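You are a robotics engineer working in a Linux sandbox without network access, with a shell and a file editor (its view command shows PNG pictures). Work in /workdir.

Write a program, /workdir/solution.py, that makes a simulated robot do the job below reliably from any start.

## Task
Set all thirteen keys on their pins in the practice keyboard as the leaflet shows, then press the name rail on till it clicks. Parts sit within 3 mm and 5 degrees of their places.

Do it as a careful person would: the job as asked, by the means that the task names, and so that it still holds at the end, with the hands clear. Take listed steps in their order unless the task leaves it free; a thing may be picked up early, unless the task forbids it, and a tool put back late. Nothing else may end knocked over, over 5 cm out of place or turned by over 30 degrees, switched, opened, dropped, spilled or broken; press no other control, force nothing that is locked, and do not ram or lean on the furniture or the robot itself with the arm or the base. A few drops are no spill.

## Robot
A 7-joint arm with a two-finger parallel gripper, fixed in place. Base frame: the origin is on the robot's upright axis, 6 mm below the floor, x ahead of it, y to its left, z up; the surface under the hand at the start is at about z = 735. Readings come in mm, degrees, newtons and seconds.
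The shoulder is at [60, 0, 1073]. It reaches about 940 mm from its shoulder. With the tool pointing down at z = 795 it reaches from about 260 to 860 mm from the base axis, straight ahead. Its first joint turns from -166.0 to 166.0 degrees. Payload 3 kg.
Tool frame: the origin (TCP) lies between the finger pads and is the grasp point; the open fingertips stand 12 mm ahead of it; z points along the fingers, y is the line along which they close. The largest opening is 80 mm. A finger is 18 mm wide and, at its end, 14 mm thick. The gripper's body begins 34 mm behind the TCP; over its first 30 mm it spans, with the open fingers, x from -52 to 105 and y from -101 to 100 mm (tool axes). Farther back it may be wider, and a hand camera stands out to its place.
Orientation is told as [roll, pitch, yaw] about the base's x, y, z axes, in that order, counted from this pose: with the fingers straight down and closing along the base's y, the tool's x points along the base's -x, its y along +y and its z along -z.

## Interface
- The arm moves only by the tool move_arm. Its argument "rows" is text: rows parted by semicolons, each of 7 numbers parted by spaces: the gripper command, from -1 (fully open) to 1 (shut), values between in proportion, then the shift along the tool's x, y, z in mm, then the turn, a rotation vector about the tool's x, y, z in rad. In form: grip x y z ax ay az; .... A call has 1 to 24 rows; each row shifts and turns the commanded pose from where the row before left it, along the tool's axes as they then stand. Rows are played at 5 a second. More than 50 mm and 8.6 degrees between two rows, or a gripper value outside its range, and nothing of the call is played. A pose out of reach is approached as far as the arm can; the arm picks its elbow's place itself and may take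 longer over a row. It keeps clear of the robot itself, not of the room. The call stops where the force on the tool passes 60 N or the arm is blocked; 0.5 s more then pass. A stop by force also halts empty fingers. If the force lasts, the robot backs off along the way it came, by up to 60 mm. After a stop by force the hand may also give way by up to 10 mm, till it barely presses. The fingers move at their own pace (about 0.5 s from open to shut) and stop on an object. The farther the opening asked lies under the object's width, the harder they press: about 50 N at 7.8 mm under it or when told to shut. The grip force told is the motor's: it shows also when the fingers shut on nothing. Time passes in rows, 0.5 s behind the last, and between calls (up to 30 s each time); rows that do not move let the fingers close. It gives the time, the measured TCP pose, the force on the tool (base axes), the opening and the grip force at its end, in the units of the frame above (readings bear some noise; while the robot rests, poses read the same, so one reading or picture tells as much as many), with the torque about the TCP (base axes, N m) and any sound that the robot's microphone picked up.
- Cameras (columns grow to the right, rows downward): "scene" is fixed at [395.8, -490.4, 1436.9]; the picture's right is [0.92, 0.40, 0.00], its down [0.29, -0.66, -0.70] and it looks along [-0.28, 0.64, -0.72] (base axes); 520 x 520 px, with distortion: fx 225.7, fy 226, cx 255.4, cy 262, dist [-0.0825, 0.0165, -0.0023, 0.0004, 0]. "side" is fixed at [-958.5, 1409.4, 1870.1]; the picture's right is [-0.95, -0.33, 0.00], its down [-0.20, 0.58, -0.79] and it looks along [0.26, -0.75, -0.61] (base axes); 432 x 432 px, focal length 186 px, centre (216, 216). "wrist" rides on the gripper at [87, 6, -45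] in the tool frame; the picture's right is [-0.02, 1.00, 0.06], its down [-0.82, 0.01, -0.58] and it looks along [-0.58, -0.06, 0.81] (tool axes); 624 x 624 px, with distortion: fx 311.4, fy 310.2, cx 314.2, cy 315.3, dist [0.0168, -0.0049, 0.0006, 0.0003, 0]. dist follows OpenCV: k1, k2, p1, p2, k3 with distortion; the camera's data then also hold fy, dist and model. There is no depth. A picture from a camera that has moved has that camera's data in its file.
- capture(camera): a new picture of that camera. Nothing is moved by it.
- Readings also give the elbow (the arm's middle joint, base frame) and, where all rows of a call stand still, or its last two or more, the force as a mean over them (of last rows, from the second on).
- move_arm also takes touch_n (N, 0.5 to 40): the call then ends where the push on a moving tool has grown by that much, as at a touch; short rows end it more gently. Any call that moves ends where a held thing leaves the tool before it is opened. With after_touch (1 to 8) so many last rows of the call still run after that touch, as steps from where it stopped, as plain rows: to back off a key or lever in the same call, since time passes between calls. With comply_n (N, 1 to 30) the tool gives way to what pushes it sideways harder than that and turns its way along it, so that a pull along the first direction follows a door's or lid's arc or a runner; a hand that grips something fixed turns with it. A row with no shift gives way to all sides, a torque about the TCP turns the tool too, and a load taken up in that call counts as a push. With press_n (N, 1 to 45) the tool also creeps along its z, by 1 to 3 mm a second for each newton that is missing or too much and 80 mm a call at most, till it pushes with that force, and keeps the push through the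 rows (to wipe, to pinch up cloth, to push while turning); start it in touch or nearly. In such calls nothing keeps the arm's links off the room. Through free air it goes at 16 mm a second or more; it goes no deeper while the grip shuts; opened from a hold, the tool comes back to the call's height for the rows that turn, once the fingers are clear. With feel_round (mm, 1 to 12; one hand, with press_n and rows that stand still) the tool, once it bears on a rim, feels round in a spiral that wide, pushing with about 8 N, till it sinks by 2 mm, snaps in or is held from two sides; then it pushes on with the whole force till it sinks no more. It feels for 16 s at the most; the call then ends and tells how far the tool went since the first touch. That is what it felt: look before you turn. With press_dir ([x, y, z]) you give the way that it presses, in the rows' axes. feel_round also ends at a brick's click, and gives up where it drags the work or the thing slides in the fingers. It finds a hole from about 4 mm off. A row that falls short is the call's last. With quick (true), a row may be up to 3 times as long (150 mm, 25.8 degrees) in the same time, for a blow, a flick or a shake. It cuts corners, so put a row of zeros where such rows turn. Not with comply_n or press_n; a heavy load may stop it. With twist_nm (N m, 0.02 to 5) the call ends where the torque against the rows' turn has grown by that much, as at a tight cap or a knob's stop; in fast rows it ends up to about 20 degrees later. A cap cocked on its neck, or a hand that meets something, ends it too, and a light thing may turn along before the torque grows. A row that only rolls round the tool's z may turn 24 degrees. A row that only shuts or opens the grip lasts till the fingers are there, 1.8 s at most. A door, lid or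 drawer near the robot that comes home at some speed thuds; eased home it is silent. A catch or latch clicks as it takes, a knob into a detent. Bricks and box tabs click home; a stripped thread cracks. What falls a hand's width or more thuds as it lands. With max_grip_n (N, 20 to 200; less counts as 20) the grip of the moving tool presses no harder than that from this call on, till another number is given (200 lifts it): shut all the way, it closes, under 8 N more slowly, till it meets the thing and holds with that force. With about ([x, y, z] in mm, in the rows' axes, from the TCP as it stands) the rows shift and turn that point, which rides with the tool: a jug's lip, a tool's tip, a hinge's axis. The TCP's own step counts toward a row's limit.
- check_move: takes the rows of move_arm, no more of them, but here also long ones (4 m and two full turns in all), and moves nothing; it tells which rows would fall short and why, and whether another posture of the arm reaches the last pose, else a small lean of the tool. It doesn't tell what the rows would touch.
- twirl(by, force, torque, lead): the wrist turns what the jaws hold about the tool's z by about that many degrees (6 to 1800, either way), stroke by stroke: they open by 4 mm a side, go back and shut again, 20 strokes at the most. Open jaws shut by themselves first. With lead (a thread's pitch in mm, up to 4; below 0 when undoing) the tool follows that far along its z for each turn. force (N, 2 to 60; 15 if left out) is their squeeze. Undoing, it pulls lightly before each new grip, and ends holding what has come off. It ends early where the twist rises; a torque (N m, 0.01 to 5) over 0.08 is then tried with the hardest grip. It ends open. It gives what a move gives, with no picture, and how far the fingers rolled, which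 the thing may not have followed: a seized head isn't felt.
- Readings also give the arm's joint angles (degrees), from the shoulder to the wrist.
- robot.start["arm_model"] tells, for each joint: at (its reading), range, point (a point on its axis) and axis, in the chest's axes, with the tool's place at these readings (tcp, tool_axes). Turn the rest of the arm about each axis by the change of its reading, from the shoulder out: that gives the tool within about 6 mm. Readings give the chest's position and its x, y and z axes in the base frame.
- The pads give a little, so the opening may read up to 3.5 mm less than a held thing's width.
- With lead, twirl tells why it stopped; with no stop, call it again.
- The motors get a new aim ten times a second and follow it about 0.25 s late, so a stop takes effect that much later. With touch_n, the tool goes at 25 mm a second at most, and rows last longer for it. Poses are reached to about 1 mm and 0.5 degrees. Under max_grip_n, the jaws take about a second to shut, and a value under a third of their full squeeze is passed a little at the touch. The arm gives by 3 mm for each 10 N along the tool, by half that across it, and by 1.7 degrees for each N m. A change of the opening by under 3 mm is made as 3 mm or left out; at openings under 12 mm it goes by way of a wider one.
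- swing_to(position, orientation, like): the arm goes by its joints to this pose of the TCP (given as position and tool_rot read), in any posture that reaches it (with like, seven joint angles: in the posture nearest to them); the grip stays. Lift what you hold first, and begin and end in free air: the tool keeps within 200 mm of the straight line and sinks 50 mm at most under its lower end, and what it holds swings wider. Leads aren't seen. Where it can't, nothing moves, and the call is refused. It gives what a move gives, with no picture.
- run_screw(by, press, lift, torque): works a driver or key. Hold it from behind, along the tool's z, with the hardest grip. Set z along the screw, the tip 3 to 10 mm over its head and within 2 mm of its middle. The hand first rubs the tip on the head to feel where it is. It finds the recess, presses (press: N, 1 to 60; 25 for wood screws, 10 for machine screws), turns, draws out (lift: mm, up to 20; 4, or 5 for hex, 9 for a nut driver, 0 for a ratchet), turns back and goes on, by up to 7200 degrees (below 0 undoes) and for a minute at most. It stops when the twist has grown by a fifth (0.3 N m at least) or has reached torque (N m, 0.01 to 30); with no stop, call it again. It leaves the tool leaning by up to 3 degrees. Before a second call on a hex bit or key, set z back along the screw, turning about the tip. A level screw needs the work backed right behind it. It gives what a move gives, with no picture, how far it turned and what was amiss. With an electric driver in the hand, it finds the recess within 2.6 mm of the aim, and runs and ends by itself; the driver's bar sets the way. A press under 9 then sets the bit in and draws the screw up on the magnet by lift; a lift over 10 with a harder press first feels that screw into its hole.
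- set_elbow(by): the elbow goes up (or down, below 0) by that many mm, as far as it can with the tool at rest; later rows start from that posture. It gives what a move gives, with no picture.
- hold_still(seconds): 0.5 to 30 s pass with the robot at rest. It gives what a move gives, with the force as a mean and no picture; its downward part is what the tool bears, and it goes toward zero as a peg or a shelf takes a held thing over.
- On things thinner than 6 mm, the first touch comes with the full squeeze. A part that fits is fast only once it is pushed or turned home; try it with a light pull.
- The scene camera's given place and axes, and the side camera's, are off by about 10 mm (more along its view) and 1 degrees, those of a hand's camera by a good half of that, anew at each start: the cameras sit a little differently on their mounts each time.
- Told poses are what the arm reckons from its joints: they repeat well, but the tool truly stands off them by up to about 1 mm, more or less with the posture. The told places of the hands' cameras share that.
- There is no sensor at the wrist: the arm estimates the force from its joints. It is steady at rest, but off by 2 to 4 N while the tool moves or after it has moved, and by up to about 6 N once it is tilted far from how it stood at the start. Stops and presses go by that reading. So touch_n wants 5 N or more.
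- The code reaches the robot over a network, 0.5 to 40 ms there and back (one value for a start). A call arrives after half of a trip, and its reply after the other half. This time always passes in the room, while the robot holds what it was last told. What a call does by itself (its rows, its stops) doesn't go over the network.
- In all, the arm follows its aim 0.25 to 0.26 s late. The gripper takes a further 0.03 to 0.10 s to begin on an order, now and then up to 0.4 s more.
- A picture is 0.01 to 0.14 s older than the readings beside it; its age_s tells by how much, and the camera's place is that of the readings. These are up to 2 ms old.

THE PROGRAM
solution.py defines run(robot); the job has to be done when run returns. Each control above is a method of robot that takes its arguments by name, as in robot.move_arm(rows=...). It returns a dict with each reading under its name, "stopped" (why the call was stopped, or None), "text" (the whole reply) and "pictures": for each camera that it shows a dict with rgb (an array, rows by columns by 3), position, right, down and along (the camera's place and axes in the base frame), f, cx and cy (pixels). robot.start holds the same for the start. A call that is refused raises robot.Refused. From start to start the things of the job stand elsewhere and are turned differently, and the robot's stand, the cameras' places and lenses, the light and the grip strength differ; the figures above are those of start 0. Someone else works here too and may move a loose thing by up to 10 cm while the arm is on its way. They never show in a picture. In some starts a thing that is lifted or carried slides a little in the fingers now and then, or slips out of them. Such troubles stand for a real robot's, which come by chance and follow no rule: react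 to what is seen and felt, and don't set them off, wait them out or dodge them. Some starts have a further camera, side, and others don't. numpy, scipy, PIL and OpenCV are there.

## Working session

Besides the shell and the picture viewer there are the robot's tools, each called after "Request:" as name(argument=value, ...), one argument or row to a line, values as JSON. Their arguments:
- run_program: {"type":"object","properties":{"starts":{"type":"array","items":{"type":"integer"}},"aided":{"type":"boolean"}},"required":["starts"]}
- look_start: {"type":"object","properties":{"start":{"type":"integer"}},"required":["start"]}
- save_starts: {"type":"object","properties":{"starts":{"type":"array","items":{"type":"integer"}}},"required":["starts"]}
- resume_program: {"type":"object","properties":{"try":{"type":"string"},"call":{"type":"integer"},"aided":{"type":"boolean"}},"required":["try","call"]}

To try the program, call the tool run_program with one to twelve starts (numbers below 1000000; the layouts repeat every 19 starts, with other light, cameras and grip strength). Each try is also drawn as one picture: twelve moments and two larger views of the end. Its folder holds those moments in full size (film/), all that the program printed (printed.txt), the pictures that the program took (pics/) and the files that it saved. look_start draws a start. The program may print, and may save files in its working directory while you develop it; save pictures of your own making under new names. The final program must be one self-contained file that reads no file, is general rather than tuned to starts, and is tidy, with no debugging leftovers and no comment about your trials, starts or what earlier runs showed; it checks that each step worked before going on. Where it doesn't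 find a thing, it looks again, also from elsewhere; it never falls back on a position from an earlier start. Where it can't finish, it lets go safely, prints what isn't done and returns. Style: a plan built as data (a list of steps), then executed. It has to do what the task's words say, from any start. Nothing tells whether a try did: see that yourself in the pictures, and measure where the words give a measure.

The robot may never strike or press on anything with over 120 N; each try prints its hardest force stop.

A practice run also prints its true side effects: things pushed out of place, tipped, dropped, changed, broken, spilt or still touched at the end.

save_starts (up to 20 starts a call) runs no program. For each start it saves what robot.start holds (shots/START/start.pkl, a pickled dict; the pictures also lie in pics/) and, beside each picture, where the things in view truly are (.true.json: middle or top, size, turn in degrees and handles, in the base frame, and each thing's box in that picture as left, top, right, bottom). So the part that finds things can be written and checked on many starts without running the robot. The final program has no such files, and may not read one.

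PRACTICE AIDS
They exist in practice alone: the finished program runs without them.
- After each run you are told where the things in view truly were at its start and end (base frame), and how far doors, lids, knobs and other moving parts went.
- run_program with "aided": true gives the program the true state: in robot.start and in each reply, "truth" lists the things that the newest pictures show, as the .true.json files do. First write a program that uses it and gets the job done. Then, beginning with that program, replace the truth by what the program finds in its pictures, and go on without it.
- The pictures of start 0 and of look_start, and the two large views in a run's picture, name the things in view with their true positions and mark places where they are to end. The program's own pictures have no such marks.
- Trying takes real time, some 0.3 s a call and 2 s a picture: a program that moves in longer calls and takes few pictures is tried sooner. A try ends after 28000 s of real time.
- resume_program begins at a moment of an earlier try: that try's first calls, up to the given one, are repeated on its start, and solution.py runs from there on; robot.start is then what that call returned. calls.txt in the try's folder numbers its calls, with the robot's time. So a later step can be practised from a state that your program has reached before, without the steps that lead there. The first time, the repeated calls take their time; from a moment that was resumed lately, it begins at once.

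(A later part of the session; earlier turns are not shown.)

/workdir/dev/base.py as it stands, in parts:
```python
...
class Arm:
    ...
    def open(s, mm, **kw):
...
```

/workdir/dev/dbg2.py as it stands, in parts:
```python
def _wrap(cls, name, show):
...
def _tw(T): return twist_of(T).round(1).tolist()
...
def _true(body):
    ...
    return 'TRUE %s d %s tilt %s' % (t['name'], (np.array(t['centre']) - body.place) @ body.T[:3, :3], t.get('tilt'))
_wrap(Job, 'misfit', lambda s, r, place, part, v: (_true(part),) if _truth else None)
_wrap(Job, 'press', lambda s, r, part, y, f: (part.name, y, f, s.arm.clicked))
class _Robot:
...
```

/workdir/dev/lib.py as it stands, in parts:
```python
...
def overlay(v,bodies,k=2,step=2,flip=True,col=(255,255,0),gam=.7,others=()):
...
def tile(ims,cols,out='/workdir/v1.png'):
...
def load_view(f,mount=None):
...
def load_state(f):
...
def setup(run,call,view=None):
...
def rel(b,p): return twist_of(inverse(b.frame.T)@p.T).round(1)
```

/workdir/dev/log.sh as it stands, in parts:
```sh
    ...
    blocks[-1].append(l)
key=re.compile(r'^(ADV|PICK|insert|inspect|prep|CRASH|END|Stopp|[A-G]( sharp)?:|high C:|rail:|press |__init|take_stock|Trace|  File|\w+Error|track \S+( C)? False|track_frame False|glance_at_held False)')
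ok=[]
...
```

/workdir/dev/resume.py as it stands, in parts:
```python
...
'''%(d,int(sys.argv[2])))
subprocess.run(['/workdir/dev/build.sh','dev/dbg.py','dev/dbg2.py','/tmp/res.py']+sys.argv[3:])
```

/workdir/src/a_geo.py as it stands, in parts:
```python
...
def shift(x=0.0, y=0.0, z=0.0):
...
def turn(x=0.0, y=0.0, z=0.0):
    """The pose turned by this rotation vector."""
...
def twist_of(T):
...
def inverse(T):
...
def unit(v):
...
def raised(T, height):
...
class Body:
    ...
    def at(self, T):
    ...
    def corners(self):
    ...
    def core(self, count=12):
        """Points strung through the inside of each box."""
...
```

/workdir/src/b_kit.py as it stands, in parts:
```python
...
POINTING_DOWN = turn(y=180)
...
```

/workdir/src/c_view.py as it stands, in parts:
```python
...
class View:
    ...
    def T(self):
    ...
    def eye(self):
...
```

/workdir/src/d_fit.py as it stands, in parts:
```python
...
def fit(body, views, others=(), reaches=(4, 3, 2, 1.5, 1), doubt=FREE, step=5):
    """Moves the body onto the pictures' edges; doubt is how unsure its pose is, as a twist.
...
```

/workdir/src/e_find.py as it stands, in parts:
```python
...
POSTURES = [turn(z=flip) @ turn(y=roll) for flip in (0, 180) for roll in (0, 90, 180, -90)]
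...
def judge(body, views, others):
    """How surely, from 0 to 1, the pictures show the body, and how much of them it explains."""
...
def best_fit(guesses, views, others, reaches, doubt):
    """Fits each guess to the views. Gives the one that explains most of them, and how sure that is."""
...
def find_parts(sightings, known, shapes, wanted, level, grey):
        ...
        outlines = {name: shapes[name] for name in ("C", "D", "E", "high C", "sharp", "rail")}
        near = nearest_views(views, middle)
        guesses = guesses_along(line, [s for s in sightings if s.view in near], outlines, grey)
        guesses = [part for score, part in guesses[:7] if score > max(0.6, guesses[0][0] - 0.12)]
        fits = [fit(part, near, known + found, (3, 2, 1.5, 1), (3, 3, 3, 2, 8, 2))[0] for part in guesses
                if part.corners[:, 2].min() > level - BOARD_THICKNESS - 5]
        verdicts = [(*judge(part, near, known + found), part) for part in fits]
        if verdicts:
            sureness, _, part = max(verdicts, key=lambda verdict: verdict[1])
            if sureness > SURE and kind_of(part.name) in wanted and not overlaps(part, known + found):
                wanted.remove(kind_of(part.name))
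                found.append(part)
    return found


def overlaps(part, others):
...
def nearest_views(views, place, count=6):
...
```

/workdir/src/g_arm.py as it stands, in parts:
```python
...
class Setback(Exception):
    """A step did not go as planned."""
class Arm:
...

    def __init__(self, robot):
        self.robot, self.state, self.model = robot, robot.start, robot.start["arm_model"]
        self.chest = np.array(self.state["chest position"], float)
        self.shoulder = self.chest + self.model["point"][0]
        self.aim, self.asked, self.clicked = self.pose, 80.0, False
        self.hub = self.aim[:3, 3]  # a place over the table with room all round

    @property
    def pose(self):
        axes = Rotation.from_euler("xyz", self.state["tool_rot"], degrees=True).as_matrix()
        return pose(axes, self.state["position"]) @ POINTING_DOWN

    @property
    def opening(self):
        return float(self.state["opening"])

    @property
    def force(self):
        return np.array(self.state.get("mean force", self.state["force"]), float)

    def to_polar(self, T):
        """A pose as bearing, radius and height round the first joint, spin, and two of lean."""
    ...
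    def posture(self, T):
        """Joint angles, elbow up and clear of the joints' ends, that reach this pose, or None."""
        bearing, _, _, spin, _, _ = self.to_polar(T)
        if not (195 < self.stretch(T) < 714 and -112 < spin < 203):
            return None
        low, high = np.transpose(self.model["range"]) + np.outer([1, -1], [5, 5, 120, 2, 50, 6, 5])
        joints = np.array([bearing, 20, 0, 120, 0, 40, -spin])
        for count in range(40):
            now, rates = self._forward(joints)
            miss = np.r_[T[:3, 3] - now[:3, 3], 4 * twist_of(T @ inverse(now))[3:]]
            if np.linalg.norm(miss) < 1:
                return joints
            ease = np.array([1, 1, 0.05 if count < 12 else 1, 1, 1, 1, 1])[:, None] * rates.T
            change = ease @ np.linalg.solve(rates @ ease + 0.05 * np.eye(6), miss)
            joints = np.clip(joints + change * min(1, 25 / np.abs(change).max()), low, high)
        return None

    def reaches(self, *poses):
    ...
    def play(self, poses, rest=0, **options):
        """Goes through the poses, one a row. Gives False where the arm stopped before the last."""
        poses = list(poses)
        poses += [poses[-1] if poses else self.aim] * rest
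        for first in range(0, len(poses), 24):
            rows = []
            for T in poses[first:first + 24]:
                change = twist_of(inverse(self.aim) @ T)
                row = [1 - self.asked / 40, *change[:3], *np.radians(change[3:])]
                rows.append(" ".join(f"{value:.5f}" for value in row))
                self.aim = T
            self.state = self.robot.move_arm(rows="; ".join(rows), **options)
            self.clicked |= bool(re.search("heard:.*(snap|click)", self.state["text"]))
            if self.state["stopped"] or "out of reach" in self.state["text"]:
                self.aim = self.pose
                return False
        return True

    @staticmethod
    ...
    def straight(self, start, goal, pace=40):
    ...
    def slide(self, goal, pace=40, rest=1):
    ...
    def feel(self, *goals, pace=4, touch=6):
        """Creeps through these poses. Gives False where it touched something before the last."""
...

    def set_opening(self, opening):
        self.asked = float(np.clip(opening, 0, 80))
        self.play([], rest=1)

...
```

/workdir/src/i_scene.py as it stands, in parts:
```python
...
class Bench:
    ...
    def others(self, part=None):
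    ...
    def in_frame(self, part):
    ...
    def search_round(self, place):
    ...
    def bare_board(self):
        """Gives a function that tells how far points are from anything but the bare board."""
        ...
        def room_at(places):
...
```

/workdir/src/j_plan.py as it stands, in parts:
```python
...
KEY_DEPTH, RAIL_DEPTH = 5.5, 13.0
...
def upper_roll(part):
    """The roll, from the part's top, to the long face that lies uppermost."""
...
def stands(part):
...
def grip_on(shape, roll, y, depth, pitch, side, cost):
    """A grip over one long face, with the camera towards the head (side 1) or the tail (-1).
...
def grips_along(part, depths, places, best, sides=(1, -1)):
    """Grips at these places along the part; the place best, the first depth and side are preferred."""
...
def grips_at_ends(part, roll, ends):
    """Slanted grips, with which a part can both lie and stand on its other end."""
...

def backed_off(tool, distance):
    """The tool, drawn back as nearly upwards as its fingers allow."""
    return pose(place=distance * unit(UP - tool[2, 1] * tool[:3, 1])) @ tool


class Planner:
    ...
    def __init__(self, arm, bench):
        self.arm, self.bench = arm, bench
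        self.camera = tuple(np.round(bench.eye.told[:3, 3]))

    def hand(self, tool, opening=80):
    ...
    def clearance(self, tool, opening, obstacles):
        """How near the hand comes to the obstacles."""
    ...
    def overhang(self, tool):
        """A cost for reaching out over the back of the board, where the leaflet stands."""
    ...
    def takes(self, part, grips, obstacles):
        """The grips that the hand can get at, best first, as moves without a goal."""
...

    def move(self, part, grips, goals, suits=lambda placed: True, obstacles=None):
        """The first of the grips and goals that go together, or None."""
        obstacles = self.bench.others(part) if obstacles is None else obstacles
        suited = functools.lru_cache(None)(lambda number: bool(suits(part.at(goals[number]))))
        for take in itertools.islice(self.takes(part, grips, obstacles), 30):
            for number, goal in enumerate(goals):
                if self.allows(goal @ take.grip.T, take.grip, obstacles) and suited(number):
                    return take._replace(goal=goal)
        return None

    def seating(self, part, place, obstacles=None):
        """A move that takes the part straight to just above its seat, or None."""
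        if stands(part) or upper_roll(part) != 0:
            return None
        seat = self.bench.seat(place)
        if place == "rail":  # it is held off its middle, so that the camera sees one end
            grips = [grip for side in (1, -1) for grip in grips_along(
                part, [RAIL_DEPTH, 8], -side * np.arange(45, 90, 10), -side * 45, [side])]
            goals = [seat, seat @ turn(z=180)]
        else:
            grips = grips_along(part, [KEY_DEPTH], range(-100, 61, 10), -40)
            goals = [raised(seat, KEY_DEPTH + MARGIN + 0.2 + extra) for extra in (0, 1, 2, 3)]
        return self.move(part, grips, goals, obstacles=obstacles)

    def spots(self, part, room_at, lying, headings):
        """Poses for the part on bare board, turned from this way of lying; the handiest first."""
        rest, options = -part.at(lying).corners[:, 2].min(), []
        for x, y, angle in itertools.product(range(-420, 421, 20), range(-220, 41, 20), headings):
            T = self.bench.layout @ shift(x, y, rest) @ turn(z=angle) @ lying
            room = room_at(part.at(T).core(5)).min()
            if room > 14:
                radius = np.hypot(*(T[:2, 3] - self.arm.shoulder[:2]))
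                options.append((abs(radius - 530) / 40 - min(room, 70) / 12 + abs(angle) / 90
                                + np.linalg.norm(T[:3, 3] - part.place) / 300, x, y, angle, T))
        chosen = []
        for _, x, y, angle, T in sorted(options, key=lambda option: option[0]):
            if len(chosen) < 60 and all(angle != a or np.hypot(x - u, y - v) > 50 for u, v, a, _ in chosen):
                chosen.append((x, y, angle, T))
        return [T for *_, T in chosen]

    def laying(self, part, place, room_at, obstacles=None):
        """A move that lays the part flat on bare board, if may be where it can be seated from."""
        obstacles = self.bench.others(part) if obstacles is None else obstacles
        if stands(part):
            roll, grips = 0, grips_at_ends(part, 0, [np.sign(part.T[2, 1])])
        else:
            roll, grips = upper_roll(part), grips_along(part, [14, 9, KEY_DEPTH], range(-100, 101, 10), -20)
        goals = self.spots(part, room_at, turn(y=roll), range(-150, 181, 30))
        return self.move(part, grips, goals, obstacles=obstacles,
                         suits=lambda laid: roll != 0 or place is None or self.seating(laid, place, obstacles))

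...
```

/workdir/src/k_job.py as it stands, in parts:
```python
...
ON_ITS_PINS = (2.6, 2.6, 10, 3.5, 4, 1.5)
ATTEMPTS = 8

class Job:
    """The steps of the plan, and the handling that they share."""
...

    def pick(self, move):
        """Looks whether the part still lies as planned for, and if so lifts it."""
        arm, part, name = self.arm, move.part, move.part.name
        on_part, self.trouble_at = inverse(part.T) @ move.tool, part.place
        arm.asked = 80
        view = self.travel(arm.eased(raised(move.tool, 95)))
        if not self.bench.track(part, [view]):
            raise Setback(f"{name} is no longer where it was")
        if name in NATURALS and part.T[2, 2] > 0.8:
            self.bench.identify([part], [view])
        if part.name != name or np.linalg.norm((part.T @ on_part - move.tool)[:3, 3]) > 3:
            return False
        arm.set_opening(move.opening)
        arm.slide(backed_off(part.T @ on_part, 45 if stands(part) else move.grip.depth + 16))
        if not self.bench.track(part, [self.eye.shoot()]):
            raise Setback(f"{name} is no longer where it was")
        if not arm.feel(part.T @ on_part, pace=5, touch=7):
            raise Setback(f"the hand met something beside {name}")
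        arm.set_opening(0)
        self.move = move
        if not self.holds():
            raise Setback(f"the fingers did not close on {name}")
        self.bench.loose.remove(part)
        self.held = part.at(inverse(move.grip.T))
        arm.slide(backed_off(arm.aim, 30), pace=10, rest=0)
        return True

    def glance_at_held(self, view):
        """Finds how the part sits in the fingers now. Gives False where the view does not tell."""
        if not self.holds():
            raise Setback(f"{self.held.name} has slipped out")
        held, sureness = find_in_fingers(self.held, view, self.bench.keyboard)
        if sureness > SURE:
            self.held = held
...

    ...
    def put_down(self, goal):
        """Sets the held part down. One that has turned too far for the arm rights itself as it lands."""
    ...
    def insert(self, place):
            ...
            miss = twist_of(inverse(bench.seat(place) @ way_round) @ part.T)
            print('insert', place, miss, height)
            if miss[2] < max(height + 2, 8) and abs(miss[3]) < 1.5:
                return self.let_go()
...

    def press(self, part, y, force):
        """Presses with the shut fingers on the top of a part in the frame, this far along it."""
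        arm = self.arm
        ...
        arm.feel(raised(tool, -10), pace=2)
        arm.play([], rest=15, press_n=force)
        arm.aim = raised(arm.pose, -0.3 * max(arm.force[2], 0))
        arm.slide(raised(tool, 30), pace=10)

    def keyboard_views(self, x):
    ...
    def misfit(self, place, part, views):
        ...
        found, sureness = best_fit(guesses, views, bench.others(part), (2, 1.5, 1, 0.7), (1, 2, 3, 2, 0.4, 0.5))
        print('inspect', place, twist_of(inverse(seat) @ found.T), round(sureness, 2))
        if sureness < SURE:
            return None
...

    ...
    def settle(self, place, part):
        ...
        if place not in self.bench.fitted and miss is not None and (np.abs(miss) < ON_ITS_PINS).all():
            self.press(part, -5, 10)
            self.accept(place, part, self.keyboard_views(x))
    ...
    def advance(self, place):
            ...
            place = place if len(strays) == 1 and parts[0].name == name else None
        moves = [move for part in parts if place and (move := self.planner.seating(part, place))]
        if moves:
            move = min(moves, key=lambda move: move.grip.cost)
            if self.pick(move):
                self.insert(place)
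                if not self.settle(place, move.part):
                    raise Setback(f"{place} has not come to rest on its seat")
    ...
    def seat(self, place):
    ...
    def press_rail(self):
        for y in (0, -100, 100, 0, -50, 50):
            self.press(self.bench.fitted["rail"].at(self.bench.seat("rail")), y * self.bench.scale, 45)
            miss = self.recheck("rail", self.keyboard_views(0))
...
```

```bash
cd /workdir && cat > /tmp/t1.py <<'E'
exec(open('dev/lib.py').read())
arm,b,pl,place=setup('016_start4',175,48)
print(place,[(p.name,rel(b,p)) for p in b.loose])
part=[p for p in b.loose if p.name==place][0]
print(upper_roll(part), part.corners[:,2].min()-b.level, arm.to_polar(part.T@POINTING_DOWN)[:3])
room=b.bare_board()
obst=b.others(part)
roll, grips = upper_roll(part), grips_along(part, [14, 9, KEY_DEPTH], range(-100, 101, 10), -20)
goals = pl.spots(part, room, turn(y=roll), range(-150, 181, 30))
print(len(goals))
for g in goals[:5]: print(twist_of(inverse(b.layout)@g), upper_roll(part.at(g)))
for take in itertools.islice(pl.takes(part,grips,obst),10):
    print(twist_of(take.grip.T),take.grip.depth,take.grip.width)
    for g in goals[:4]:
        tool=g@take.grip.T
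        print('   ',pl.clearance(tool,take.grip.width+8,obst),pl.overhang(tool),pl.hand(tool).corners[:,2].min()-b.level,arm.reaches(tool))
v=load_view('runs/016_start4/v048.pkl');v2=load_view('runs/016_start4/v049.pkl')
tile([overlay(v,b.loose,k=1),overlay(v2,b.loose,k=1)],2)
E
python3 /tmp/t1.py
```

```text
G [('high C', array([-255.3,   -2.5,   10.7,    0.2,    0.1,    0.1])), ('sharp', array([-210.4,   -6.7,   16.6,   -0.1,   -0.2,  173.2])), ('sharp', array([-347.8,   -1.5,   16.7,    0. ,   -0. ,    0.1])), ('B', array([-391.9,   -2.8,   10.8,    0.2,    0.8,   -0.1])), ('sharp', array([196.8,   8.7,  16.4,   0.1,  -0.1, 173.8])), ('rail', array([ 253.9, -192. ,   10.1,  -66.4,   71. ,   66.5])), ('sharp', array([347.5,  -0.2,  16.6,   0.1,   0.1,   0.1])), ('A', array([305.2,  -1.4,  10.7,   0.2,   1.6,  -0.4])), ('G', array([472.8,  30.1,   1. ,   6.7, -92. ,   9.2])), ('sharp', array([-171.8, -161.7,   16.2,   -0.2,   -0.2,  -82.6]))]
90 -10.751444496827048 [-36.55 582.78 735.4 ]
20
[400.     0.    11.01   0.    90.     0.  ] -90
[400.   -60.    11.01   0.    90.     0.  ] -90
[260.     0.    11.01   0.    90.     0.  ] -90
[-160.    -20.     11.01    0.     90.      0.  ] -90
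[ 400.      0.     11.01 -127.28    0.    127.28] -90
[  2.31 -20.     0.    69.28 -69.28 -69.28] 14 21.539712542135607
    7.711740248408025 0.0 -281.2982121658673 False
    7.572567818240149 0.0 -281.2982121658673 False
    2.9869741089911668 0.0 -281.2982121658673 False
    8.061506498323013 0.0 -281.2982121658673 False
[  2.31 -30.     0.    69.28 -69.28 -69.28] 14 21.539712542135607
    7.688535143766889 0.0 -281.2982121658673 False
    7.568295079116752 0.0 -281.2982121658673 False
    2.888718779339922 0.0 -281.2982121658673 False
    8.456173406361255 0.0 -281.2982121658673 False
[  2.31 -10.     0.    69.28 -69.28 -69.28] 14 21.539712542135607
    7.734949151430333 0.0 -281.2982121658673 False
    7.595753405174834 0.0 -281.2982121658673 False
    3.0852313138328245 0.0 -281.2982121658673 False
    7.35290247912109 0.0 -281.2982121658673 False
[  2.31 -40.     0.    69.28 -69.28 -69.28] 14 21.539712542135607
    7.665333872003274 0.0 -281.2982121658673 False
    7.5682950791167345 0.0 -281.2982121658673 False
    2.790465522961598 0.0 -281.2982121658673 False
    8.447614300197628 0.0 -281.2982121658673 False
[  2.31   0.     0.    69.28 -69.28 -69.28] 14 21.539712542135607
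    7.758161818744796 0.0 -281.2982121658673 False
    7.618942967165738 0.0 -281.2982121658673 False
    3.183490220233801 0.0 -281.2982121658673 False
    6.785535942093571 0.0 -281.2982121658673 False
[  2.31 -50.     0.    69.28 -69.28 -69.28] 14 21.539712542135607
    7.642136468026647 0.0 -281.2982121658673 False
    9.750866925764996 0.0 -281.2982121658673 False
    2.692214566850485 0.0 -281.2982121658673 False
    8.439065462109046 0.0 -281.2982121658673 False
[  7.31 -20.     0.    69.28 -69.28 -69.28] 9 21.539712542135607
    10.645540206546777 0.0 -286.2982121658673 False
    10.522462506965299 0.0 -286.2982121658673 False
    6.776333051844555 0.0 -286.2982121658673 False
    11.161990326024206 0.0 -286.2982121658673 False
[  4.23 -20.     0.    75.73 -58.11 -58.11] 14 21.539712542135607
    6.691435300326941 0.0 -287.5722305917273 False
    6.557769584034809 0.0 -287.5722305917273 False
    2.95052883142557 0.0 -287.5722305917273 False
    6.727419767830882 0.0 -287.5722305917273 False
[  7.31 -30.     0.    69.28 -69.28 -69.28] 9 21.539712542135607
    10.624992650520715 0.0 -286.2982121658673 False
    10.516647176521069 0.0 -286.2982121658673 False
    6.705847617106728 0.0 -286.2982121658673 False
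    11.54759458370372 0.0 -286.2982121658673 False
[  7.31 -10.     0.    69.28 -69.28 -69.28] 9 21.539712542135607
    10.666101418470946 0.0 -286.2982121658673 False
    10.542940581473298 0.0 -286.2982121658673 False
    6.847503690074545 0.0 -286.2982121658673 False
    10.18890112536126 0.0 -286.2982121658673 False
```

View /workdir/v1.png

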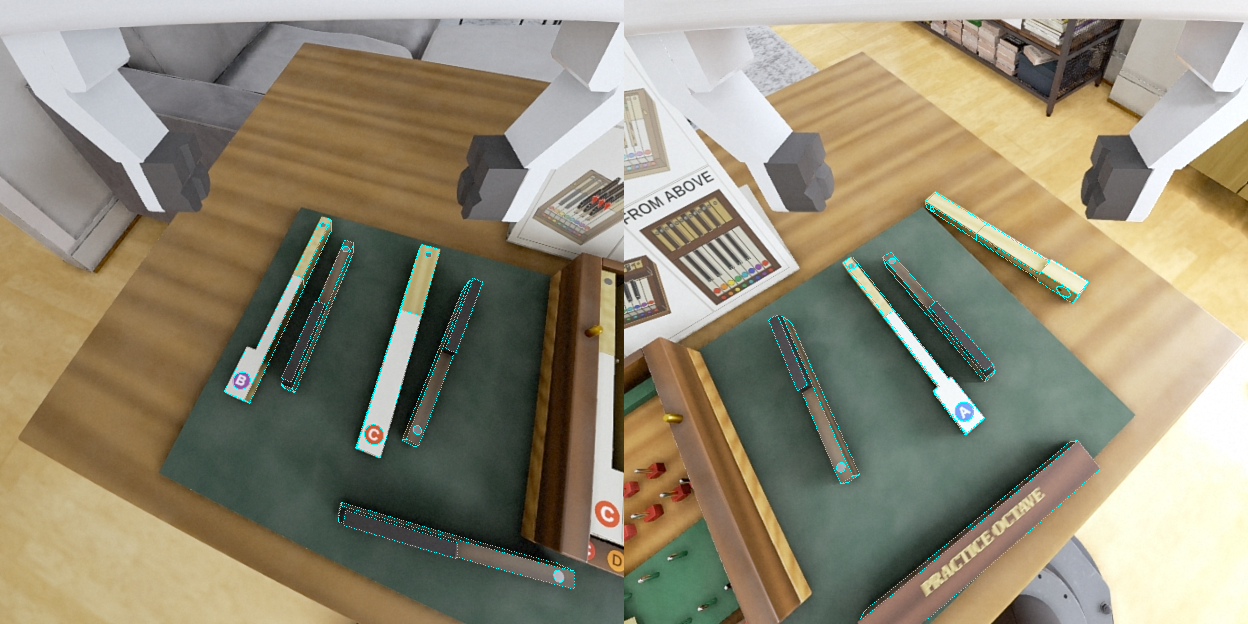

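```bash
cd /workdir && dev/log.sh runs/016_start0 | head -40; ls runs/016_start0/s*.pkl; cat > /tmp/t1.py <<'E'
exec(open('dev/lib.py').read())
import re
adv=[l.split() for l in open('runs/016_start0/printed.txt') if l.startswith('ADVANCE F')]
call,view=int(adv[0][3]),int(adv[0][5])
arm,b,pl,place=setup('016_start0',call,view)
print(call,view,place,[(p.name,rel(b,p)) for p in b.loose])
v=load_view('runs/016_start0/v%03d.pkl'%view);v2=load_view('runs/016_start0/v%03d.pkl'%(view+1))
tile([overlay(v,b.loose,k=1),overlay(v2,b.loose,k=1)],2)
E
python3 /tmp/t1.py
```

```text
== runs/016_start0
__init__ mount [0.3, -0.7, -5.9, 0.2, -0.2, -0.4] frame [342.6, 457.9, 744.3, 0.0, 0.0, -58.7] 0.9428 grey 127 (38.6s)
take_stock missing []
  ok: C, D, E
ADVANCE F call 149 view 41
preparing (18.2s)
PICK sharp grip [0.0, -20.0, 15.9, 119.3, -119.3, 15.7] w 11.3 d 14.0 cost 2.2 op 20.3 polar [ 74. 668. 777. 141. -9. -12.] goal [260.0, 40.0, 16.0, 0
ADVANCE F call 181 view 47
F: no way to take hold of F
take_stock missing []
ADVANCE F call 208 view 54
F: no way to take hold of F
take_stock missing []
ADVANCE F call 235 view 61
F: no way to take hold of F
take_stock missing []
ADVANCE F call 262 view 68
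F: no way to take hold of F
take_stock missing []
ADVANCE F call 289 view 75
F: no way to take hold of F
take_stock missing []
ADVANCE F call 316 view 82
F: no way to take hold of F
take_stock missing []
ADVANCE F call 343 view 89
F: no way to take hold of F
Stopped: F could not be seated. Not done: seat F; seat G; seat A; seat B; seat high C; seat C sharp; seat D sharp; seat F sharp; seat G sharp; seat A 
END real 634
runs/016_start0/s0072.pkl
runs/016_start0/s0096.pkl
runs/016_start0/s0120.pkl
runs/016_start0/s0149.pkl
runs/016_start0/s0181.pkl
runs/016_start0/s0208.pkl
runs/016_start0/s0235.pkl
runs/016_start0/s0262.pkl
runs/016_start0/s0289.pkl
runs/016_start0/s0316.pkl
runs/016_start0/s0343.pkl
149 41 F [('B', array([-382.5,  -17.2,   11. ,    0. ,    1.9,    3.4])), ('high C', array([-247.5,   -8.8,   11. ,    0.1,   -0.1,    3.6])), ('rail', array([ 270.6, -171.6,   10.1,  -68.8,   69.3,   69.2])), ('sharp', array([-202.8,   -4.9,   16.4,   -0.1,   -0.2, -176.4])), ('sharp', array([-339. ,  -13.3,   16.6,    0. ,    0.2,    3.6])), ('A', array([305.4,  26.1,  10.6,   0.1,   1.9,   3.1])), ('sharp', array([ 203.1,   35.2,   15.8,   -1.2,   -0.4, -176.4])), ('sharp', array([347.3,  29.9,  16.1,   0.1,   0.1,   3.6])), ('sharp', array([  36.2, -175. ,   15.8,   -0.1,    0. ,  106.4])), ('G', array([390.3,  31.5,  10.6,   0.2,  -0.6,   4.1])), ('F', array([-139.5,    5.6,   10.8,    0.5,   -0.2, -179.5]))]
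```

View /workdir/v1.png

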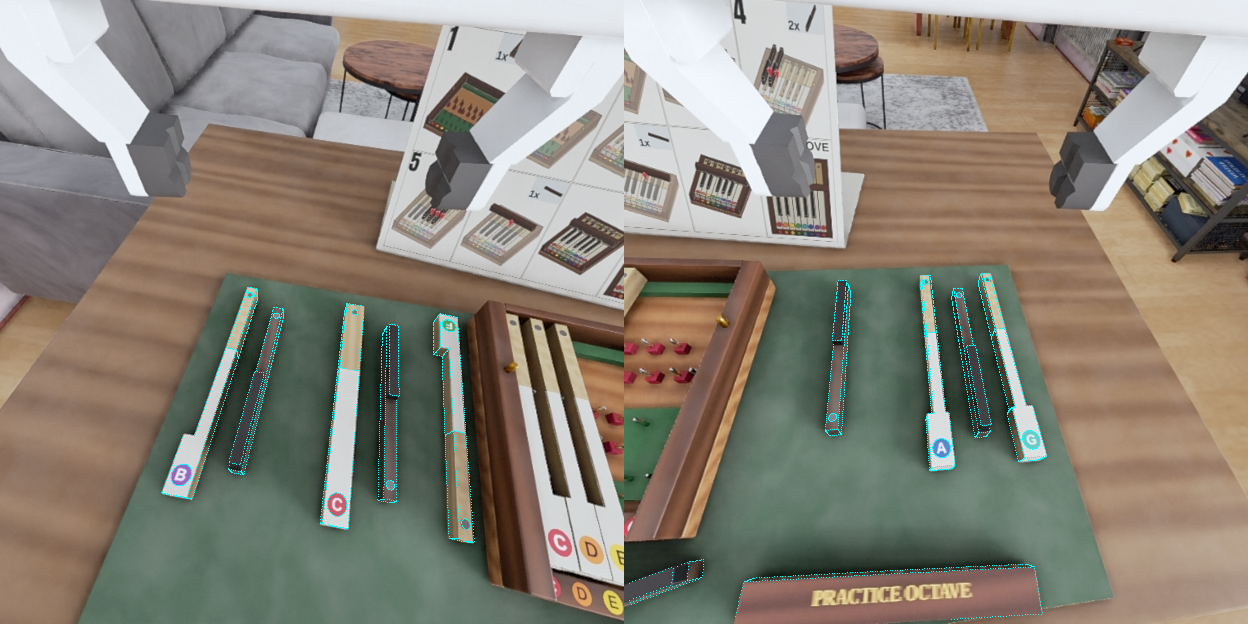

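```bash
cd /workdir && grep -n "take_stock\|\[view" runs/016_start3/printed.txt | head -40 | cut -c1-700; cat > /tmp/t2.py <<'E'
exec(open('dev/lib.py').read())
run='016_start3'
f=sorted(glob.glob('runs/%s/s*.pkl'%run))[0]
arm,b,place=load_state(f)
print([(p.name,rel(b,p)) for p in b.loose])
adv=[l.split() for l in open('runs/%s/printed.txt'%run) if l.startswith('ADVANCE')]
last=int(adv[0][-1])
views=[load_view('runs/%s/v%03d.pkl'%(run,n)) for n in range(last-10,last)]
for p in b.loose:
    if p.name=='sharp':
        near=nearest_views(views,p.place)
        print(rel(b,p),len(near))
        for P in POSTURES:
            q=fit(p.at(p.T@P),near,b.others(p),(3,2,1.5,1),(3,3,3,2,8,2))[0]
            print('    ',rel(b,q),np.round(judge(q,near,b.others(p)),2))
E
python3 /tmp/t2.py
```

```text
3:   [view 0]
8:   [view 1]
11:   [view 2]
14:   [view 3]
17:   [view 4]
20:   [view 5]
25:   [view 6]
28:   [view 7]
31:   [view 8]
34:   [view 9]
40:   [view 10]
45:   [view 11]
50:   [view 12]
53:   [view 13]
56:   [view 14]
61:   [view 15]
66:   [view 16]
71:   [view 17]
74:   [view 18]
79:   [view 19]
80:take_stock missing [] [('high C', [-268, 40, 10, 0, 0, -3]), ('sharp', [-199, 31, 15, 0, 0, -5]), ('E', [-146, 34, 10, -1, 0, 176]), ('sharp', [-362, 47, 16, 0, 0, -2]), ('D', [-316, 43, 10, 0, 0, -2]), ('B', [-406, 48, 11, 0, 0, -3]), ('sharp', [88, -183, 4, -121, 132, 0]), ('rail', [333, -176, 9, 71, -66, 72]), ('F', [163, 85, 10, 2, 0, 162]), ('G', [387, 6, 10, 0, 0, -2]), ('A', [300, 11, 10, 0, 3, -3]), ('sharp', [343, 10, 15, 0, 0, -2]), ('sharp', [204, 23, 16, -1, 0, -179]), ('C', [249, 13, 10, 0, 0, -2])] (21.9s)
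85:   [view 20]
89:   [view 21]
96:   [view 22]
100:   [view 23]
104:   [view 24]
112:   [view 25]
116:   [view 26]
124:   [view 27]
128:   [view 28]
135:   [view 29]
139:   [view 30]
143:   [view 31]
151:   [view 32]
155:   [view 33]
163:   [view 34]
167:   [view 35]
176:   [view 36]
180:   [view 37]
184:   [view 38]
[('high C', array([-268.1,   41. ,   10.4,    0.1,   -0.3,   -3. ])), ('sharp', array([-199.7,   31.5,   15.8,    0.1,    0.3,   -5.2])), ('E', array([-146.2,   34.4,   10.4,   -1.6,   -0.3,  176.1])), ('sharp', array([-362.1,   47.1,   16.7,   -0.1,   -0.3,   -2.9])), ('D', array([-316.1,   43.5,   10.8,    0.2,    0.2,   -3. ])), ('B', array([-406.7,   48.1,   11.2,    0.2,    0.8,   -3.1])), ('sharp', array([  88.6, -183.8,    4.3, -121.2,  132.8,    1. ])), ('rail', array([ 333.5, -176.6,    9.2,   72. ,  -66.3,   72.9])), ('F', array([163.7,  85.9,  10.7,   2.1,  -0.4, 162.1])), ('G', array([387.8,   6.6,  10.1,   0.3,  -0.8,  -2.5])), ('A', array([300.4,  11.3,  10.2,   0.3,   3.6,  -3.4])), ('sharp', array([343.8,  10.1,  15.9,  -0.1,  -0. ,  -3. ])), ('sharp', array([ 204.3,   23.8,   16.1,   -1.4,    0.2, -179.7])), ('C', array([249.7,  14. ,  10.5,   0.2,  -0.1,  -3. ]))]
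[-199.7   31.5   15.8    0.1    0.3   -5.2] 6
     [-199.7   31.5   15.8    0.1    0.3   -5.2] [  0.65 589.83]
     [-199.1   31.6   15.6    4.2   93.1   -4. ] [  0.35 147.18]
     [-200.    32.4   15.9   -8.3 -178.5   -1. ] [  0.38 184.6 ]
     [-199.6   32.2   14.4   -4.2  -92.    -3.7] [  0.32 108.34]
     [-199.8   31.6   15.8   -0.5    0.1  174.7] [  0.49 386.48]
     [-199.3   32.3   14.1 -128.9    5.3  120.6] [ 0.31 92.76]
     [-199.8   32.5   15.5  179.5   -8.5   -1.2] [  0.39 187.65]
     [-199.    31.5   15.3  128.    -5.7  121.1] [  0.34 134.83]
[-362.1   47.1   16.7   -0.1   -0.3   -2.9] 6
     [-362.1   47.1   16.7   -0.1   -0.3   -2.9] [  0.68 746.3 ]
     [-360.7   46.7   16.9    1.9   90.6   -2.5] [  0.38 240.4 ]
     [-360.8   47.6   18.     5.7  178.6    2.1] [  0.4  302.71]
     [-363.5   48.2   14.6   -1.9  -83.8   -2.6] [  0.4  237.81]
     [-361.9   47.2   17.2    0.3    0.2  177.1] [  0.49 426.87]
     [-363.7   48.1   14.7 -117.6    3.   133.2] [  0.37 200.09]
     [-360.9   47.5   17.6 -178.8    5.6   -2.1] [  0.39 285.1 ]
     [-360.5   46.9   16.8  125.1   -2.   126.3] [  0.4  258.21]
[  88.6 -183.8    4.3 -121.2  132.8    1. ] 6
     [  88.8 -183.4    4.2  120.2 -133.4   -0.1] [  0.6  462.02]
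     [  88.8 -184.     4.6   70.3  -76.2   62.3] [ 0.31 86.82]
     [  88.2 -184.     4.3   -3.2    3.3   84.2] [  0.36 193.57]
     [  88.7 -182.1    5.8  -61.3   65.8   67.8] [  0.35 163.58]
     [  88.8 -183.4    4.3 -133.6 -120.3    0.7] [  0.59 460.53]
     [  88.7 -182.4    5.8  -68.7  -62.5  -76.2] [  0.33 130.27]
     [  88.2 -184.     1.7   -1.2    0.5  -95.7] [  0.36 186.76]
     [  89.1 -184.2    1.7   82.9   76.2  -67.7] [ 0.29 87.39]
[343.8  10.1  15.9  -0.1  -0.   -3. ] 5
     [343.8  10.1  15.9  -0.1  -0.   -3. ] [  0.69 599.51]
     [344.6  10.5  13.8   3.2  92.4  -1.3] [ 0.28 53.57]
     [ 343.7   11.8   15.9   -4.7 -179.    -0.6] [  0.39 245.07]
     [342.7  10.4  15.3  -2.8 -88.7  -2.1] [  0.38 180.43]
     [343.8  10.1  16.    0.7   0.3 177. ] [  0.51 385.37]
     [ 342.5   10.4   14.8 -123.9    3.4  127.7] [  0.37 166.72]
     [343.9  11.2  15.  179.3  -4.6   0.4] [  0.4  201.82]
     [345.3  10.3  15.  121.7  -2.9 129.5] [  0.37 156.15]
[ 204.3   23.8   16.1   -1.4    0.2 -179.7] 6
     [ 204.3   23.9   16.2   -1.5    0.4 -179.8] [  0.67 545.35]
     [ 203.2   23.9   15.6  127.3    0.9 -127.2] [  0.35 117.66]
     [ 204.7   24.4   15.9 -179.7   -0.3   -2.1] [  0.35 149.87]
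     [ 205.8   24.    15.5 -123.8    0.9 -129.7] [  0.37 162.7 ]
     [204.4  23.9  16.3   0.5   0.    0.2] [  0.47 288.44]
     [205.3  23.9  16.2   0.5  92.8   0.8] [  0.35 141.66]
     [204.7  24.5  16.1  -0.2 178.5   0.5] [  0.35 156.28]
     [203.1  24.   15.5   0.6 -89.2   0. ] [  0.37 144.14]
```

```bash
cd /workdir && cat >> /tmp/t2.py <<'E'
print()
for p in b.loose:
    if p.name=='sharp':
        near=nearest_views(views,p.place)
        middle = shift(*(p.shape.low[0] + p.shape.high[0]) / 2)
        for P in POSTURES[::2]:
            q=fit(p.at(p.T@middle@P@inverse(middle)),near,b.others(p),(2,1),(2,)*6,3)[0]
            print('    ',rel(b,q),np.round(judge(q,near,b.others(p)),2))
        print()
E
python3 /tmp/t2.py | tail -26; ls dev; ls runs
```

```text
     [-199.7   31.5   15.8    0.1    0.3   -5.2] [  0.65 589.98]
     [-199.9   31.6    4.8   -8.4 -179.4    0.1] [  0.58 392.23]
     [-199.8   31.6   15.8   -0.3    0.1  174.7] [  0.49 385.73]
     [-199.9   31.6    4.8  179.8   -8.3   -0.7] [  0.58 395.8 ]

     [-362.1   47.1   16.7   -0.1   -0.4   -2.9] [  0.68 746.39]
     [-362.    47.2    5.8    4.4  179.5   -0.4] [  0.61 523.18]
     [-361.9   47.2   17.1    0.1    0.2  177.1] [  0.5  427.36]
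     [-362.    47.2    5.7  179.7   -4.4    0.2] [  0.61 513.41]

     [  88.8 -183.4    4.2  120.3 -133.4   -0.1] [  0.6  461.83]
     [  88.9 -183.5   15.3    0.2    0.4   84. ] [  0.52 441.59]
     [  88.8 -183.4    4.2 -133.6 -120.3    0.6] [  0.6 460.9]
     [  89.  -183.5   15.2   -0.5   -0.2  -95.9] [  0.68 673.03]

     [343.8  10.1  15.9  -0.1  -0.   -3. ] [  0.69 597.39]
     [343.8  10.1   4.8   4.6 179.9  -0.2] [  0.62 389.34]
     [343.8  10.1  15.9   0.1   0.3 177. ] [  0.5  353.09]
     [343.8  10.1   4.8 179.8  -4.7   0.1] [  0.62 383.66]

     [ 204.3   23.9   16.2   -1.5    0.5 -179.7] [  0.67 545.08]
     [ 204.2   24.     5.2 -179.6   -0.4    0.8] [  0.59 364.16]
     [204.3  23.9  16.3   0.4   0.6   0.3] [  0.48 320.9 ]
     [ 204.2   24.     5.2    0.4 -179.6   -0.6] [  0.59 373.08]

base.py
build.sh
cal0.pkl
dbg.py
dbg2.py
e1.py
e2.py
e3.py
e4.py
lib.py
log.sh
m1.py
m2.py
m3.py
m4.py
m5.py
m6.py
m7.py
meas.py
mont.py
resume.py
seg.sh
survey2.py
t1.py
t10.py
t11.py
t12.py
t13.py
t14.py
t2.py
t3.py
t4.py
t5.py
t6.py
t7.py
t8.py
t9.py
002_start0
003_start4
004_start4
009_start10
009_start12
009_start14
009_start4
009_start8
009_start9
010_start1
011_start1
012_start1
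013_start1
014_start1
015_start1
016_start0
016_start3
016_start4
016_start9
```

```bash
cd /workdir && grep -v '^$' runs/016_start9/printed.txt | tail -12 | cut -c1-330; echo; grep -A3 -B2 "press_n" runs/016_start3/printed.txt | cut -c1-330;  grep -A2 -B1 "press_n" runs/015_start1/printed.txt | cut -c1-330
```

```text
   [view 121]
track_frame True [ 0.37 -0.2   0.12  0.    0.   -0.06] share 0.71
inspect rail [ 1.03 -0.22  1.25  0.13 -0.24  0.11] 0.54
misfit TRUE name rail d [-0.33  0.32  1.19] tilt 0 (0.3s)
      . t697.5 n2  [581.5, 56.1, 859.0] err [-0.2, 0.1, 0.0, -0.1, 0.0, 0.2] F [-1.2, -0.1, 1.3] op 0.0 26.0 J [13, 16, -6, 132, 3, 31, 16]  
      . t698.4 n1  [581.6, 56.1, 839.4] err [-0.3, 0.1, -0.4, -0.1, -0.1, 0.2] F [0.4, 0.2, 1.0] op 0.0 27.1 J [12, 19, -6, 132, 4, 28, 15]  
      . t700.2 n11 {'touch_n': 6} [580.9, 55.7, 831.6] err [0.3, -0.4, -12.6, -0.1, -0.1, 0.2] F [0.4, 0.6, 1.1] op 0.0 27.2 J [12, 20, -6, 132, 4, 27, 15] stopped in row 7: the force on the tool changed by as much as was asked; the commanded pose now lies on the row's line, as far along as the tool got {'stopped in row 7': "the
      . t703.7 n0 {'press_n': 45} [581.2, 56.0, 830.2] err [-0.2, 0.4, 1.4, -0.0, -0.1, -0.0] F [-17.3, -1.5, 45.8] op 0.0 26.6 J [12, 20, -6, 132, 4, 27, 15]  {'heard': 'snap'}
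      . t704.6 n5  [583.6, 56.5, 830.3] err [-2.1, 0.9, 28.7, 0.0, 0.0, 0.2] F [-0.5, 0.7, 1.6] op 0.0 0.4 J [12, 20, -6, 131, 4, 27, 15] stopped in row 2: the force on the tool passed its limit at 64 N (the readings are from after the stop); the commanded pose is now the measured one {'stops so far': '1, the hardest at 64 N', '
Stopped: the arm stopped: stopped in row 2: the force on the tool passed its limit at 64 N (the readings are from after the stop); the commanded pose is now the measured one. Not done: press_rail
      . t705.9 n4  [582.4, 55.9, 984.1] err [1.0, -0.9, 0.9, -0.0, -0.1, -0.1] F [-1.0, 0.8, -0.6] op 0.0 0.1 J [13, 2, -7, 129, 0, 48, 18]  {'stops so far': '1, the hardest at 64 N'}
END real 970

      . t1023.1 n1  [405.4, 501.5, 836.3] err [-0.1, -0.3, -0.2, 0.2, -0.0, -0.1] F [-1.2, 1.8, 1.9] op 0.0 25.6 J [56, 29, -1, 114, 0, 36, 21]  
      . t1024.9 n11 {'touch_n': 6} [405.4, 501.4, 828.9] err [-0.1, -0.4, -12.8, 0.2, -0.0, -0.1] F [-0.3, 1.7, 0.7] op 0.0 26.3 J [56, 30, -1, 114, 0, 35, 21] stopped in row 6: the force on the tool changed by as much as was asked; the commanded pose now lies on the row's line, as far along as the tool got {'stopped in row 6': 
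      . t1028.5 n0 {'press_n': 45} [406.8, 504.1, 827.6] err [-2.7, 1.5, 1.3, -0.3, -0.4, -0.1] F [-6.2, -6.9, 44.7] op 0.0 26.1 J [56, 31, -1, 113, 0, 34, 21]  {'heard': 'snap'}
      . t1030.2 n5  [403.2, 499.4, 844.9] err [2.9, -0.8, 11.2, 0.0, 0.2, -0.1] F [-2.3, 2.7, -1.4] op 0.0 24.9 J [56, 28, 0, 114, 0, 36, 21]  
press rail 0.0 45 True (22.7s)
      . t1031.5 n3  [332.1, 492.2, 892.1] err [-0.0, -0.3, -0.3, 0.1, 0.4, 0.2] F [-1.4, 2.2, 1.9] op 79.9 0.2 J [62, 17, -1, 124, 1, 38, 40]  
      . t676.6 n9 {'touch_n': 6} [339.8, 498.6, 824.1] err [0.2, 0.1, -11.8, 0.1, 0.1, 0.1] F [0.7, -0.2, -0.7] op 0.0 38.3 J [60, 26, 0, 122, 0, 31, 21] stopped in row 6: the force on the tool changed by as much as was asked; the commanded pose now lies on the row's line, as far along as the tool got {'heard': 'snap', 'stopped 
      . t679.5 n0 {'press_n': 45} [340.2, 498.8, 823.4] err [-0.4, -0.1, 0.7, -0.1, -0.2, 0.0] F [-8.5, -16.6, 44.8] op 0.0 38.9 J [60, 27, 0, 122, 0, 30, 21]  
time: 676.6
position: [339.8, 498.6, 824.1]
--
      . t692.6 n9 {'touch_n': 6} [281.5, 570.6, 823.6] err [0.1, -0.5, -11.1, 0.1, 0.1, 0.2] F [1.0, -0.1, 0.8] op 0.0 38.8 J [68, 31, 0, 113, 0, 35, 30] stopped in row 7: the force on the tool changed by as much as was asked; the commanded pose now lies on the row's line, as far along as the tool got {'stopped in row 7': "the f
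      . t695.5 n0 {'press_n': 45} [281.9, 571.3, 823.3] err [-0.8, 0.3, 0.3, -0.2, -0.2, -0.1] F [-5.9, -17.9, 45.6] op 0.0 38.5 J [68, 32, 0, 112, 0, 35, 30]  
time: 692.6
position: [281.5, 570.6, 823.6]
--
      . t708.3 n9 {'touch_n': 6} [398.9, 427.1, 823.4] err [0.0, 0.2, -11.1, -0.1, 0.1, -0.1] F [0.9, -0.9, 1.0] op 0.0 37.9 J [56, 23, -4, 127, 4, 28, 9] stopped in row 7: the force on the tool changed by as much as was asked; the commanded pose now lies on the row's line, as far along as the tool got {'stopped in row 7': "the 
      . t711.2 n0 {'press_n': 45} [399.3, 427.4, 823.1] err [-0.5, -0.0, 0.3, -0.0, -0.2, -0.1] F [-9.3, -13.9, 44.9] op 0.0 38.6 J [56, 24, -4, 127, 3, 28, 9]  
time: 708.3
position: [398.9, 427.1, 823.4]
```

```bash
cd /workdir && python3 - <<'E'
import re
def sub(f,a,b):
    s=open(f).read(); assert s.count(a)==1,(f,a,s.count(a)); open(f,'w').write(s.replace(a,b))
sub('src/e_find.py','''            sureness, _, part = max(verdicts, key=lambda verdict: verdict[1])
''','''            sureness, _, part = max(verdicts, key=lambda verdict: verdict[1])
            if part.name == "sharp":  # its bar looks the same four ways round
                bar = shift(*(part.shape.low[0] + part.shape.high[0]) / 2)
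                twins = [part.at(part.T @ bar @ posture @ inverse(bar)) for posture in POSTURES[::2]]
                part, sureness = best_fit(twins, near, known + found, (2, 1), (2,) * 6)
''')
sub('src/j_plan.py','''def backed_off(''','''def touches_on(part):
    """Grips of no width: the shut fingertips just over the part's upper face."""
    grips = [grip_on(part.shape, upper_roll(part), y, 1, 0, 1, abs(y) / 20) for y in range(-80, 81, 20)]
    return [grip._replace(T=grip.T @ shift(z=-4) @ turn(z=spin), width=0)
            for grip in grips if grip for spin in (90, -90, 0, 180)]


def backed_off(''')
s=open('src/j_plan.py').read()
i=s.index('    def laying(')
s=s[:i]+'''    def laying(self, part, place, obstacles):
        """A move that lays the part flat on bare board, where it can go on from to its place."""
        if stands(part):
            roll, grips = 0, grips_at_ends(part, 0, [np.sign(part.T[2, 1])])
        else:
            roll, grips = upper_roll(part), grips_along(part, [14, 9, KEY_DEPTH], range(-100, 101, 10), -20)
        onward = self.standing if roll else self.seating
        return self.move(part, grips, self.spots(part, turn(y=-roll)), obstacles,
                         lambda laid: place is None or onward(laid, place, obstacles))

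    def standing(self, part, place, obstacles):
        """A move that stands a part on end that lies on its side or top, so that it can be laid top up."""
        if place is None or stands(part) or upper_roll(part) == 0:
            return None
        for end in (1, -1):
            move = self.move(part, grips_at_ends(part, upper_roll(part), [end]), self.spots(part, turn(x=90 * end)),
                             obstacles, lambda stood: self.laying(stood, place, obstacles))
            if move and self.overhang(move.tool) < 5:
                return move
        return None

    def clearing(self, part, place, obstacles):
        """A move that takes away a neighbour which keeps the hand from the part."""
        for other in sorted(self.bench.loose, key=lambda other: other.distance(part.core()).min()):
            if (other is not part and other.distance(part.core()).min() < 60
                    and self.laying(part, place, [body for body in obstacles if body is not other])
                    and (move := self.laying(other, None, self.bench.others(other)))):
                return move
        return None

    def dragging(self, part, place, obstacles):
        """A move that draws the part lengthwise out of a lane too narrow for the fingers."""
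        goals = []
        for end in (1, -1):
            way = unit(end * part.T[:3, 1] * [1, 1, 0])
            for distance in range(20, 181, 20):
                drawn = part.at(pose(place=distance * way) @ part.T)
                if overlaps(drawn, obstacles) or self.room_at([drawn.place + part.shape.most[1] * way])[0] < 4:
                    break
                goals.append((abs(distance - 100), drawn.T))
        goals = [T for _, T in sorted(goals, key=lambda goal: goal[0])]
        return None if stands(part) or self.bench.in_frame(part) else self.move(
            part, touches_on(part), goals, obstacles, lambda drawn: self.laying(drawn, place, obstacles))

    def preparing(self, part, place):
        """A move that brings a part which cannot be seated as it lies nearer to that."""
        self.room_at = self.bench.bare_board()
        for way in (self.standing, self.laying, self.clearing, self.dragging):
            move = way(part, place, self.bench.others(part))
            if move:
                return move
        raise Setback(f"no way to take hold of {part.name}")
'''
open('src/j_plan.py','w').write(s)
sub('src/j_plan.py','''    def move(self, part, grips, goals, suits=lambda placed: True, obstacles=None):
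        """The first of the grips and goals that go together, or None."""
        obstacles = self.bench.others(part) if obstacles is None else obstacles
''','''    def move(self, part, grips, goals, obstacles, suits=lambda placed: True):
        """The first of the grips and goals that go together, or None."""
''')
sub('src/j_plan.py','def seating(self, part, place, obstacles=None):','def seating(self, part, place, obstacles):')
sub('src/j_plan.py','return self.move(part, grips, goals, obstacles=obstacles)','return self.move(part, grips, goals, obstacles)')
sub('src/j_plan.py','def spots(self, part, room_at, lying, headings):','def spots(self, part, lying):')
sub('src/j_plan.py','range(-220, 41, 20), headings):','range(-220, 41, 20), range(-150, 181, 30)):')
sub('src/j_plan.py','room = room_at(part','room = self.room_at(part')
sub('src/j_plan.py','''        self.camera = tuple(np.round(bench.eye.told[:3, 3]))
''','''        self.camera, self.room_at = tuple(np.round(bench.eye.told[:3, 3])), None
''')
sub('src/k_job.py','self.planner.seating(part, place))]','self.planner.seating(part, place, bench.others(part)))]')
sub('src/k_job.py','''        moves = [move for part in parts if place and (move''','''        moves = [move for part in parts
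                 if place and (move''')
sub('src/k_job.py','''            if self.pick(move):
                self.put_down(move.goal)
''','''            if not move.grip.width:
                self.drag(move)
            elif self.pick(move):
                self.put_down(move.goal)
''')
sub('src/k_job.py','ATTEMPTS = 8','ATTEMPTS = 16')
sub('src/k_job.py','''    def pick(self, move):
        """Looks whether the part still lies as planned for, and if so lifts it."""
''','''    def approach(self, move):
        """Comes down over the part, looking on the way. Gives the tool's pose on it, or None if it lies otherwise."""
''')
sub('src/k_job.py','''> 3:
            return False
''','''> 3:
            return None
''')
sub('src/k_job.py','''        if not arm.feel(part.T @ on_part, pace=5, touch=7):
            raise Setback(f"the hand met something beside {name}")
''','''        return part.T @ on_part

    def pick(self, move):
        """Lifts the part. Gives False where it does not lie as planned for."""
        arm, part, tool = self.arm, move.part, self.approach(move)
        if tool is None:
            return False
        if not arm.feel(tool, pace=5, touch=7):
            raise Setback(f"the hand met something beside {part.name}")
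''')
sub('src/k_job.py','did not close on {name}','did not close on {part.name}')
sub('src/k_job.py','''    def glance_at_held(''','''    def drag(self, move):
        """Draws the part over the board under the shut fingertips."""
        arm, part, way = self.arm, move.part, pose(place=move.goal[:3, 3] - move.part.place)
        tool = self.approach(move._replace(opening=0))
        if tool is not None:
            arm.feel(raised(tool, -8), pace=2)
            arm.play([arm.aim] * 5 + arm.straight(arm.aim, way @ arm.aim, 10), press_n=8)
            arm.ease_off()
            part.T, arm.asked = way @ part.T, 80
            self.bench.search_round(part.place)

    def glance_at_held(''')
sub('src/k_job.py','''    def press(self, part, y, force):
        """Presses with the shut fingers on the top of a part in the frame, this far along it."""''','''    def press(self, part, y, forces):
        """Presses with the shut fingers on a part in the frame, this far along it, harder till it clicks."""''')
sub('src/k_job.py','''        arm.play([], rest=15, press_n=force)
        arm.aim = raised(arm.pose, -0.3 * max(arm.force[2], 0))
        arm.slide(raised(tool, 30), pace=10)
''','''        for force in forces:
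            arm.play([], rest=10, press_n=force)
            if arm.clicked:
                break
        arm.ease_off()
''')
sub('src/k_job.py','self.press(part, -5, 10)','self.press(part, -5, [10])')
sub('src/k_job.py','y * self.bench.scale, 45)','y * self.bench.scale, [20, 32, 45])')
sub('src/k_job.py','''            print('insert', place, miss, height)
''','')
sub('src/k_job.py','''        print('inspect', place, twist_of(inverse(seat) @ found.T), round(sureness, 2))
''','')
sub('src/g_arm.py','''    def set_opening(''','''    def ease_off(self):
        """Ends a press gently, and rises."""
        self.play([], rest=10, press_n=2)
        self.aim = self.pose
        self.slide(raised(self.aim, 30), pace=10)

    def set_opening(''')
sub('src/g_arm.py','''    @property
    def force(self):
        return np.array(self.state.get("mean force", self.state["force"]), float)

''','')
sub('dev/dbg2.py','''_wrap(Job, 'misfit', lambda s, r, place, part, v: (_true(part),) if _truth else None)
''','''_mf = Job.misfit
def misfit(self, place, part, views):
    r = _mf(self, place, part, views); print('inspect', place, r, 'sure %.2f' % judge(part, views, self.bench.others(part))[0], _true(part)); return r
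Job.misfit = misfit
_ins, _lg = Job.insert, Job.let_go
def insert(self, place):
    self.placing = place
    try: return _ins(self, place)
    finally: self.placing = None
Job.insert = insert
def let_go(self):
    if getattr(self, 'placing', None): print('insert', self.placing, twist_of(inverse(self.bench.seat(self.placing)) @ self.arm.pose @ self.held.T))
    return _lg(self)
Job.let_go = let_go
_wrap(Job, 'drag', lambda s, r, m: (m.part.name, _tw(inverse(s.bench.layout) @ m.goal)))
''')
E
grep -n "\.force" src/*; sed -i 's/PICK|insert/PICK|drag|insert/' dev/log.sh
cat > /tmp/t1.py <<'E'
exec(open('dev/lib.py').read())
for run,call,view in (('016_start4',175,48),('016_start0',149,41)):
    arm,b,pl,place=setup(run,call,view)
    part=[p for p in b.loose if p.name==place][0]
    t=time.time();m=pl.preparing(part,place)
    print(run,m.part.name,twist_of(m.grip.T),m.grip.width,m.opening,arm.to_polar(m.tool),twist_of(inverse(b.layout)@m.goal),time.time()-t)
    if not m.grip.width:
        part.T=m.goal; print(pl.seating(part,place,b.others(part)))
E
python3 /tmp/t1.py
```

```text
016_start4 G [  7.31 -20.     0.    69.28 -69.28 -69.28] 21.539712542135607 30.539712542135607 [-37.95 568.86 743.33  45.94  -1.28   1.24] [ 300.   -140.     11.01  -69.28  -69.28  -69.28] 12.214840173721313Traceback (most recent call last):
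  File "/tmp/t1.py", line 5, in <module>
    t=time.time();m=pl.preparing(part,place)
                    ~~~~~~~~~~~~^^^^^^^^^^^^
  File "/workdir/src/j_plan.py", line 218, in preparing
    raise Setback(f"no way to take hold of {part.name}")
Setback: no way to take hold of F
```

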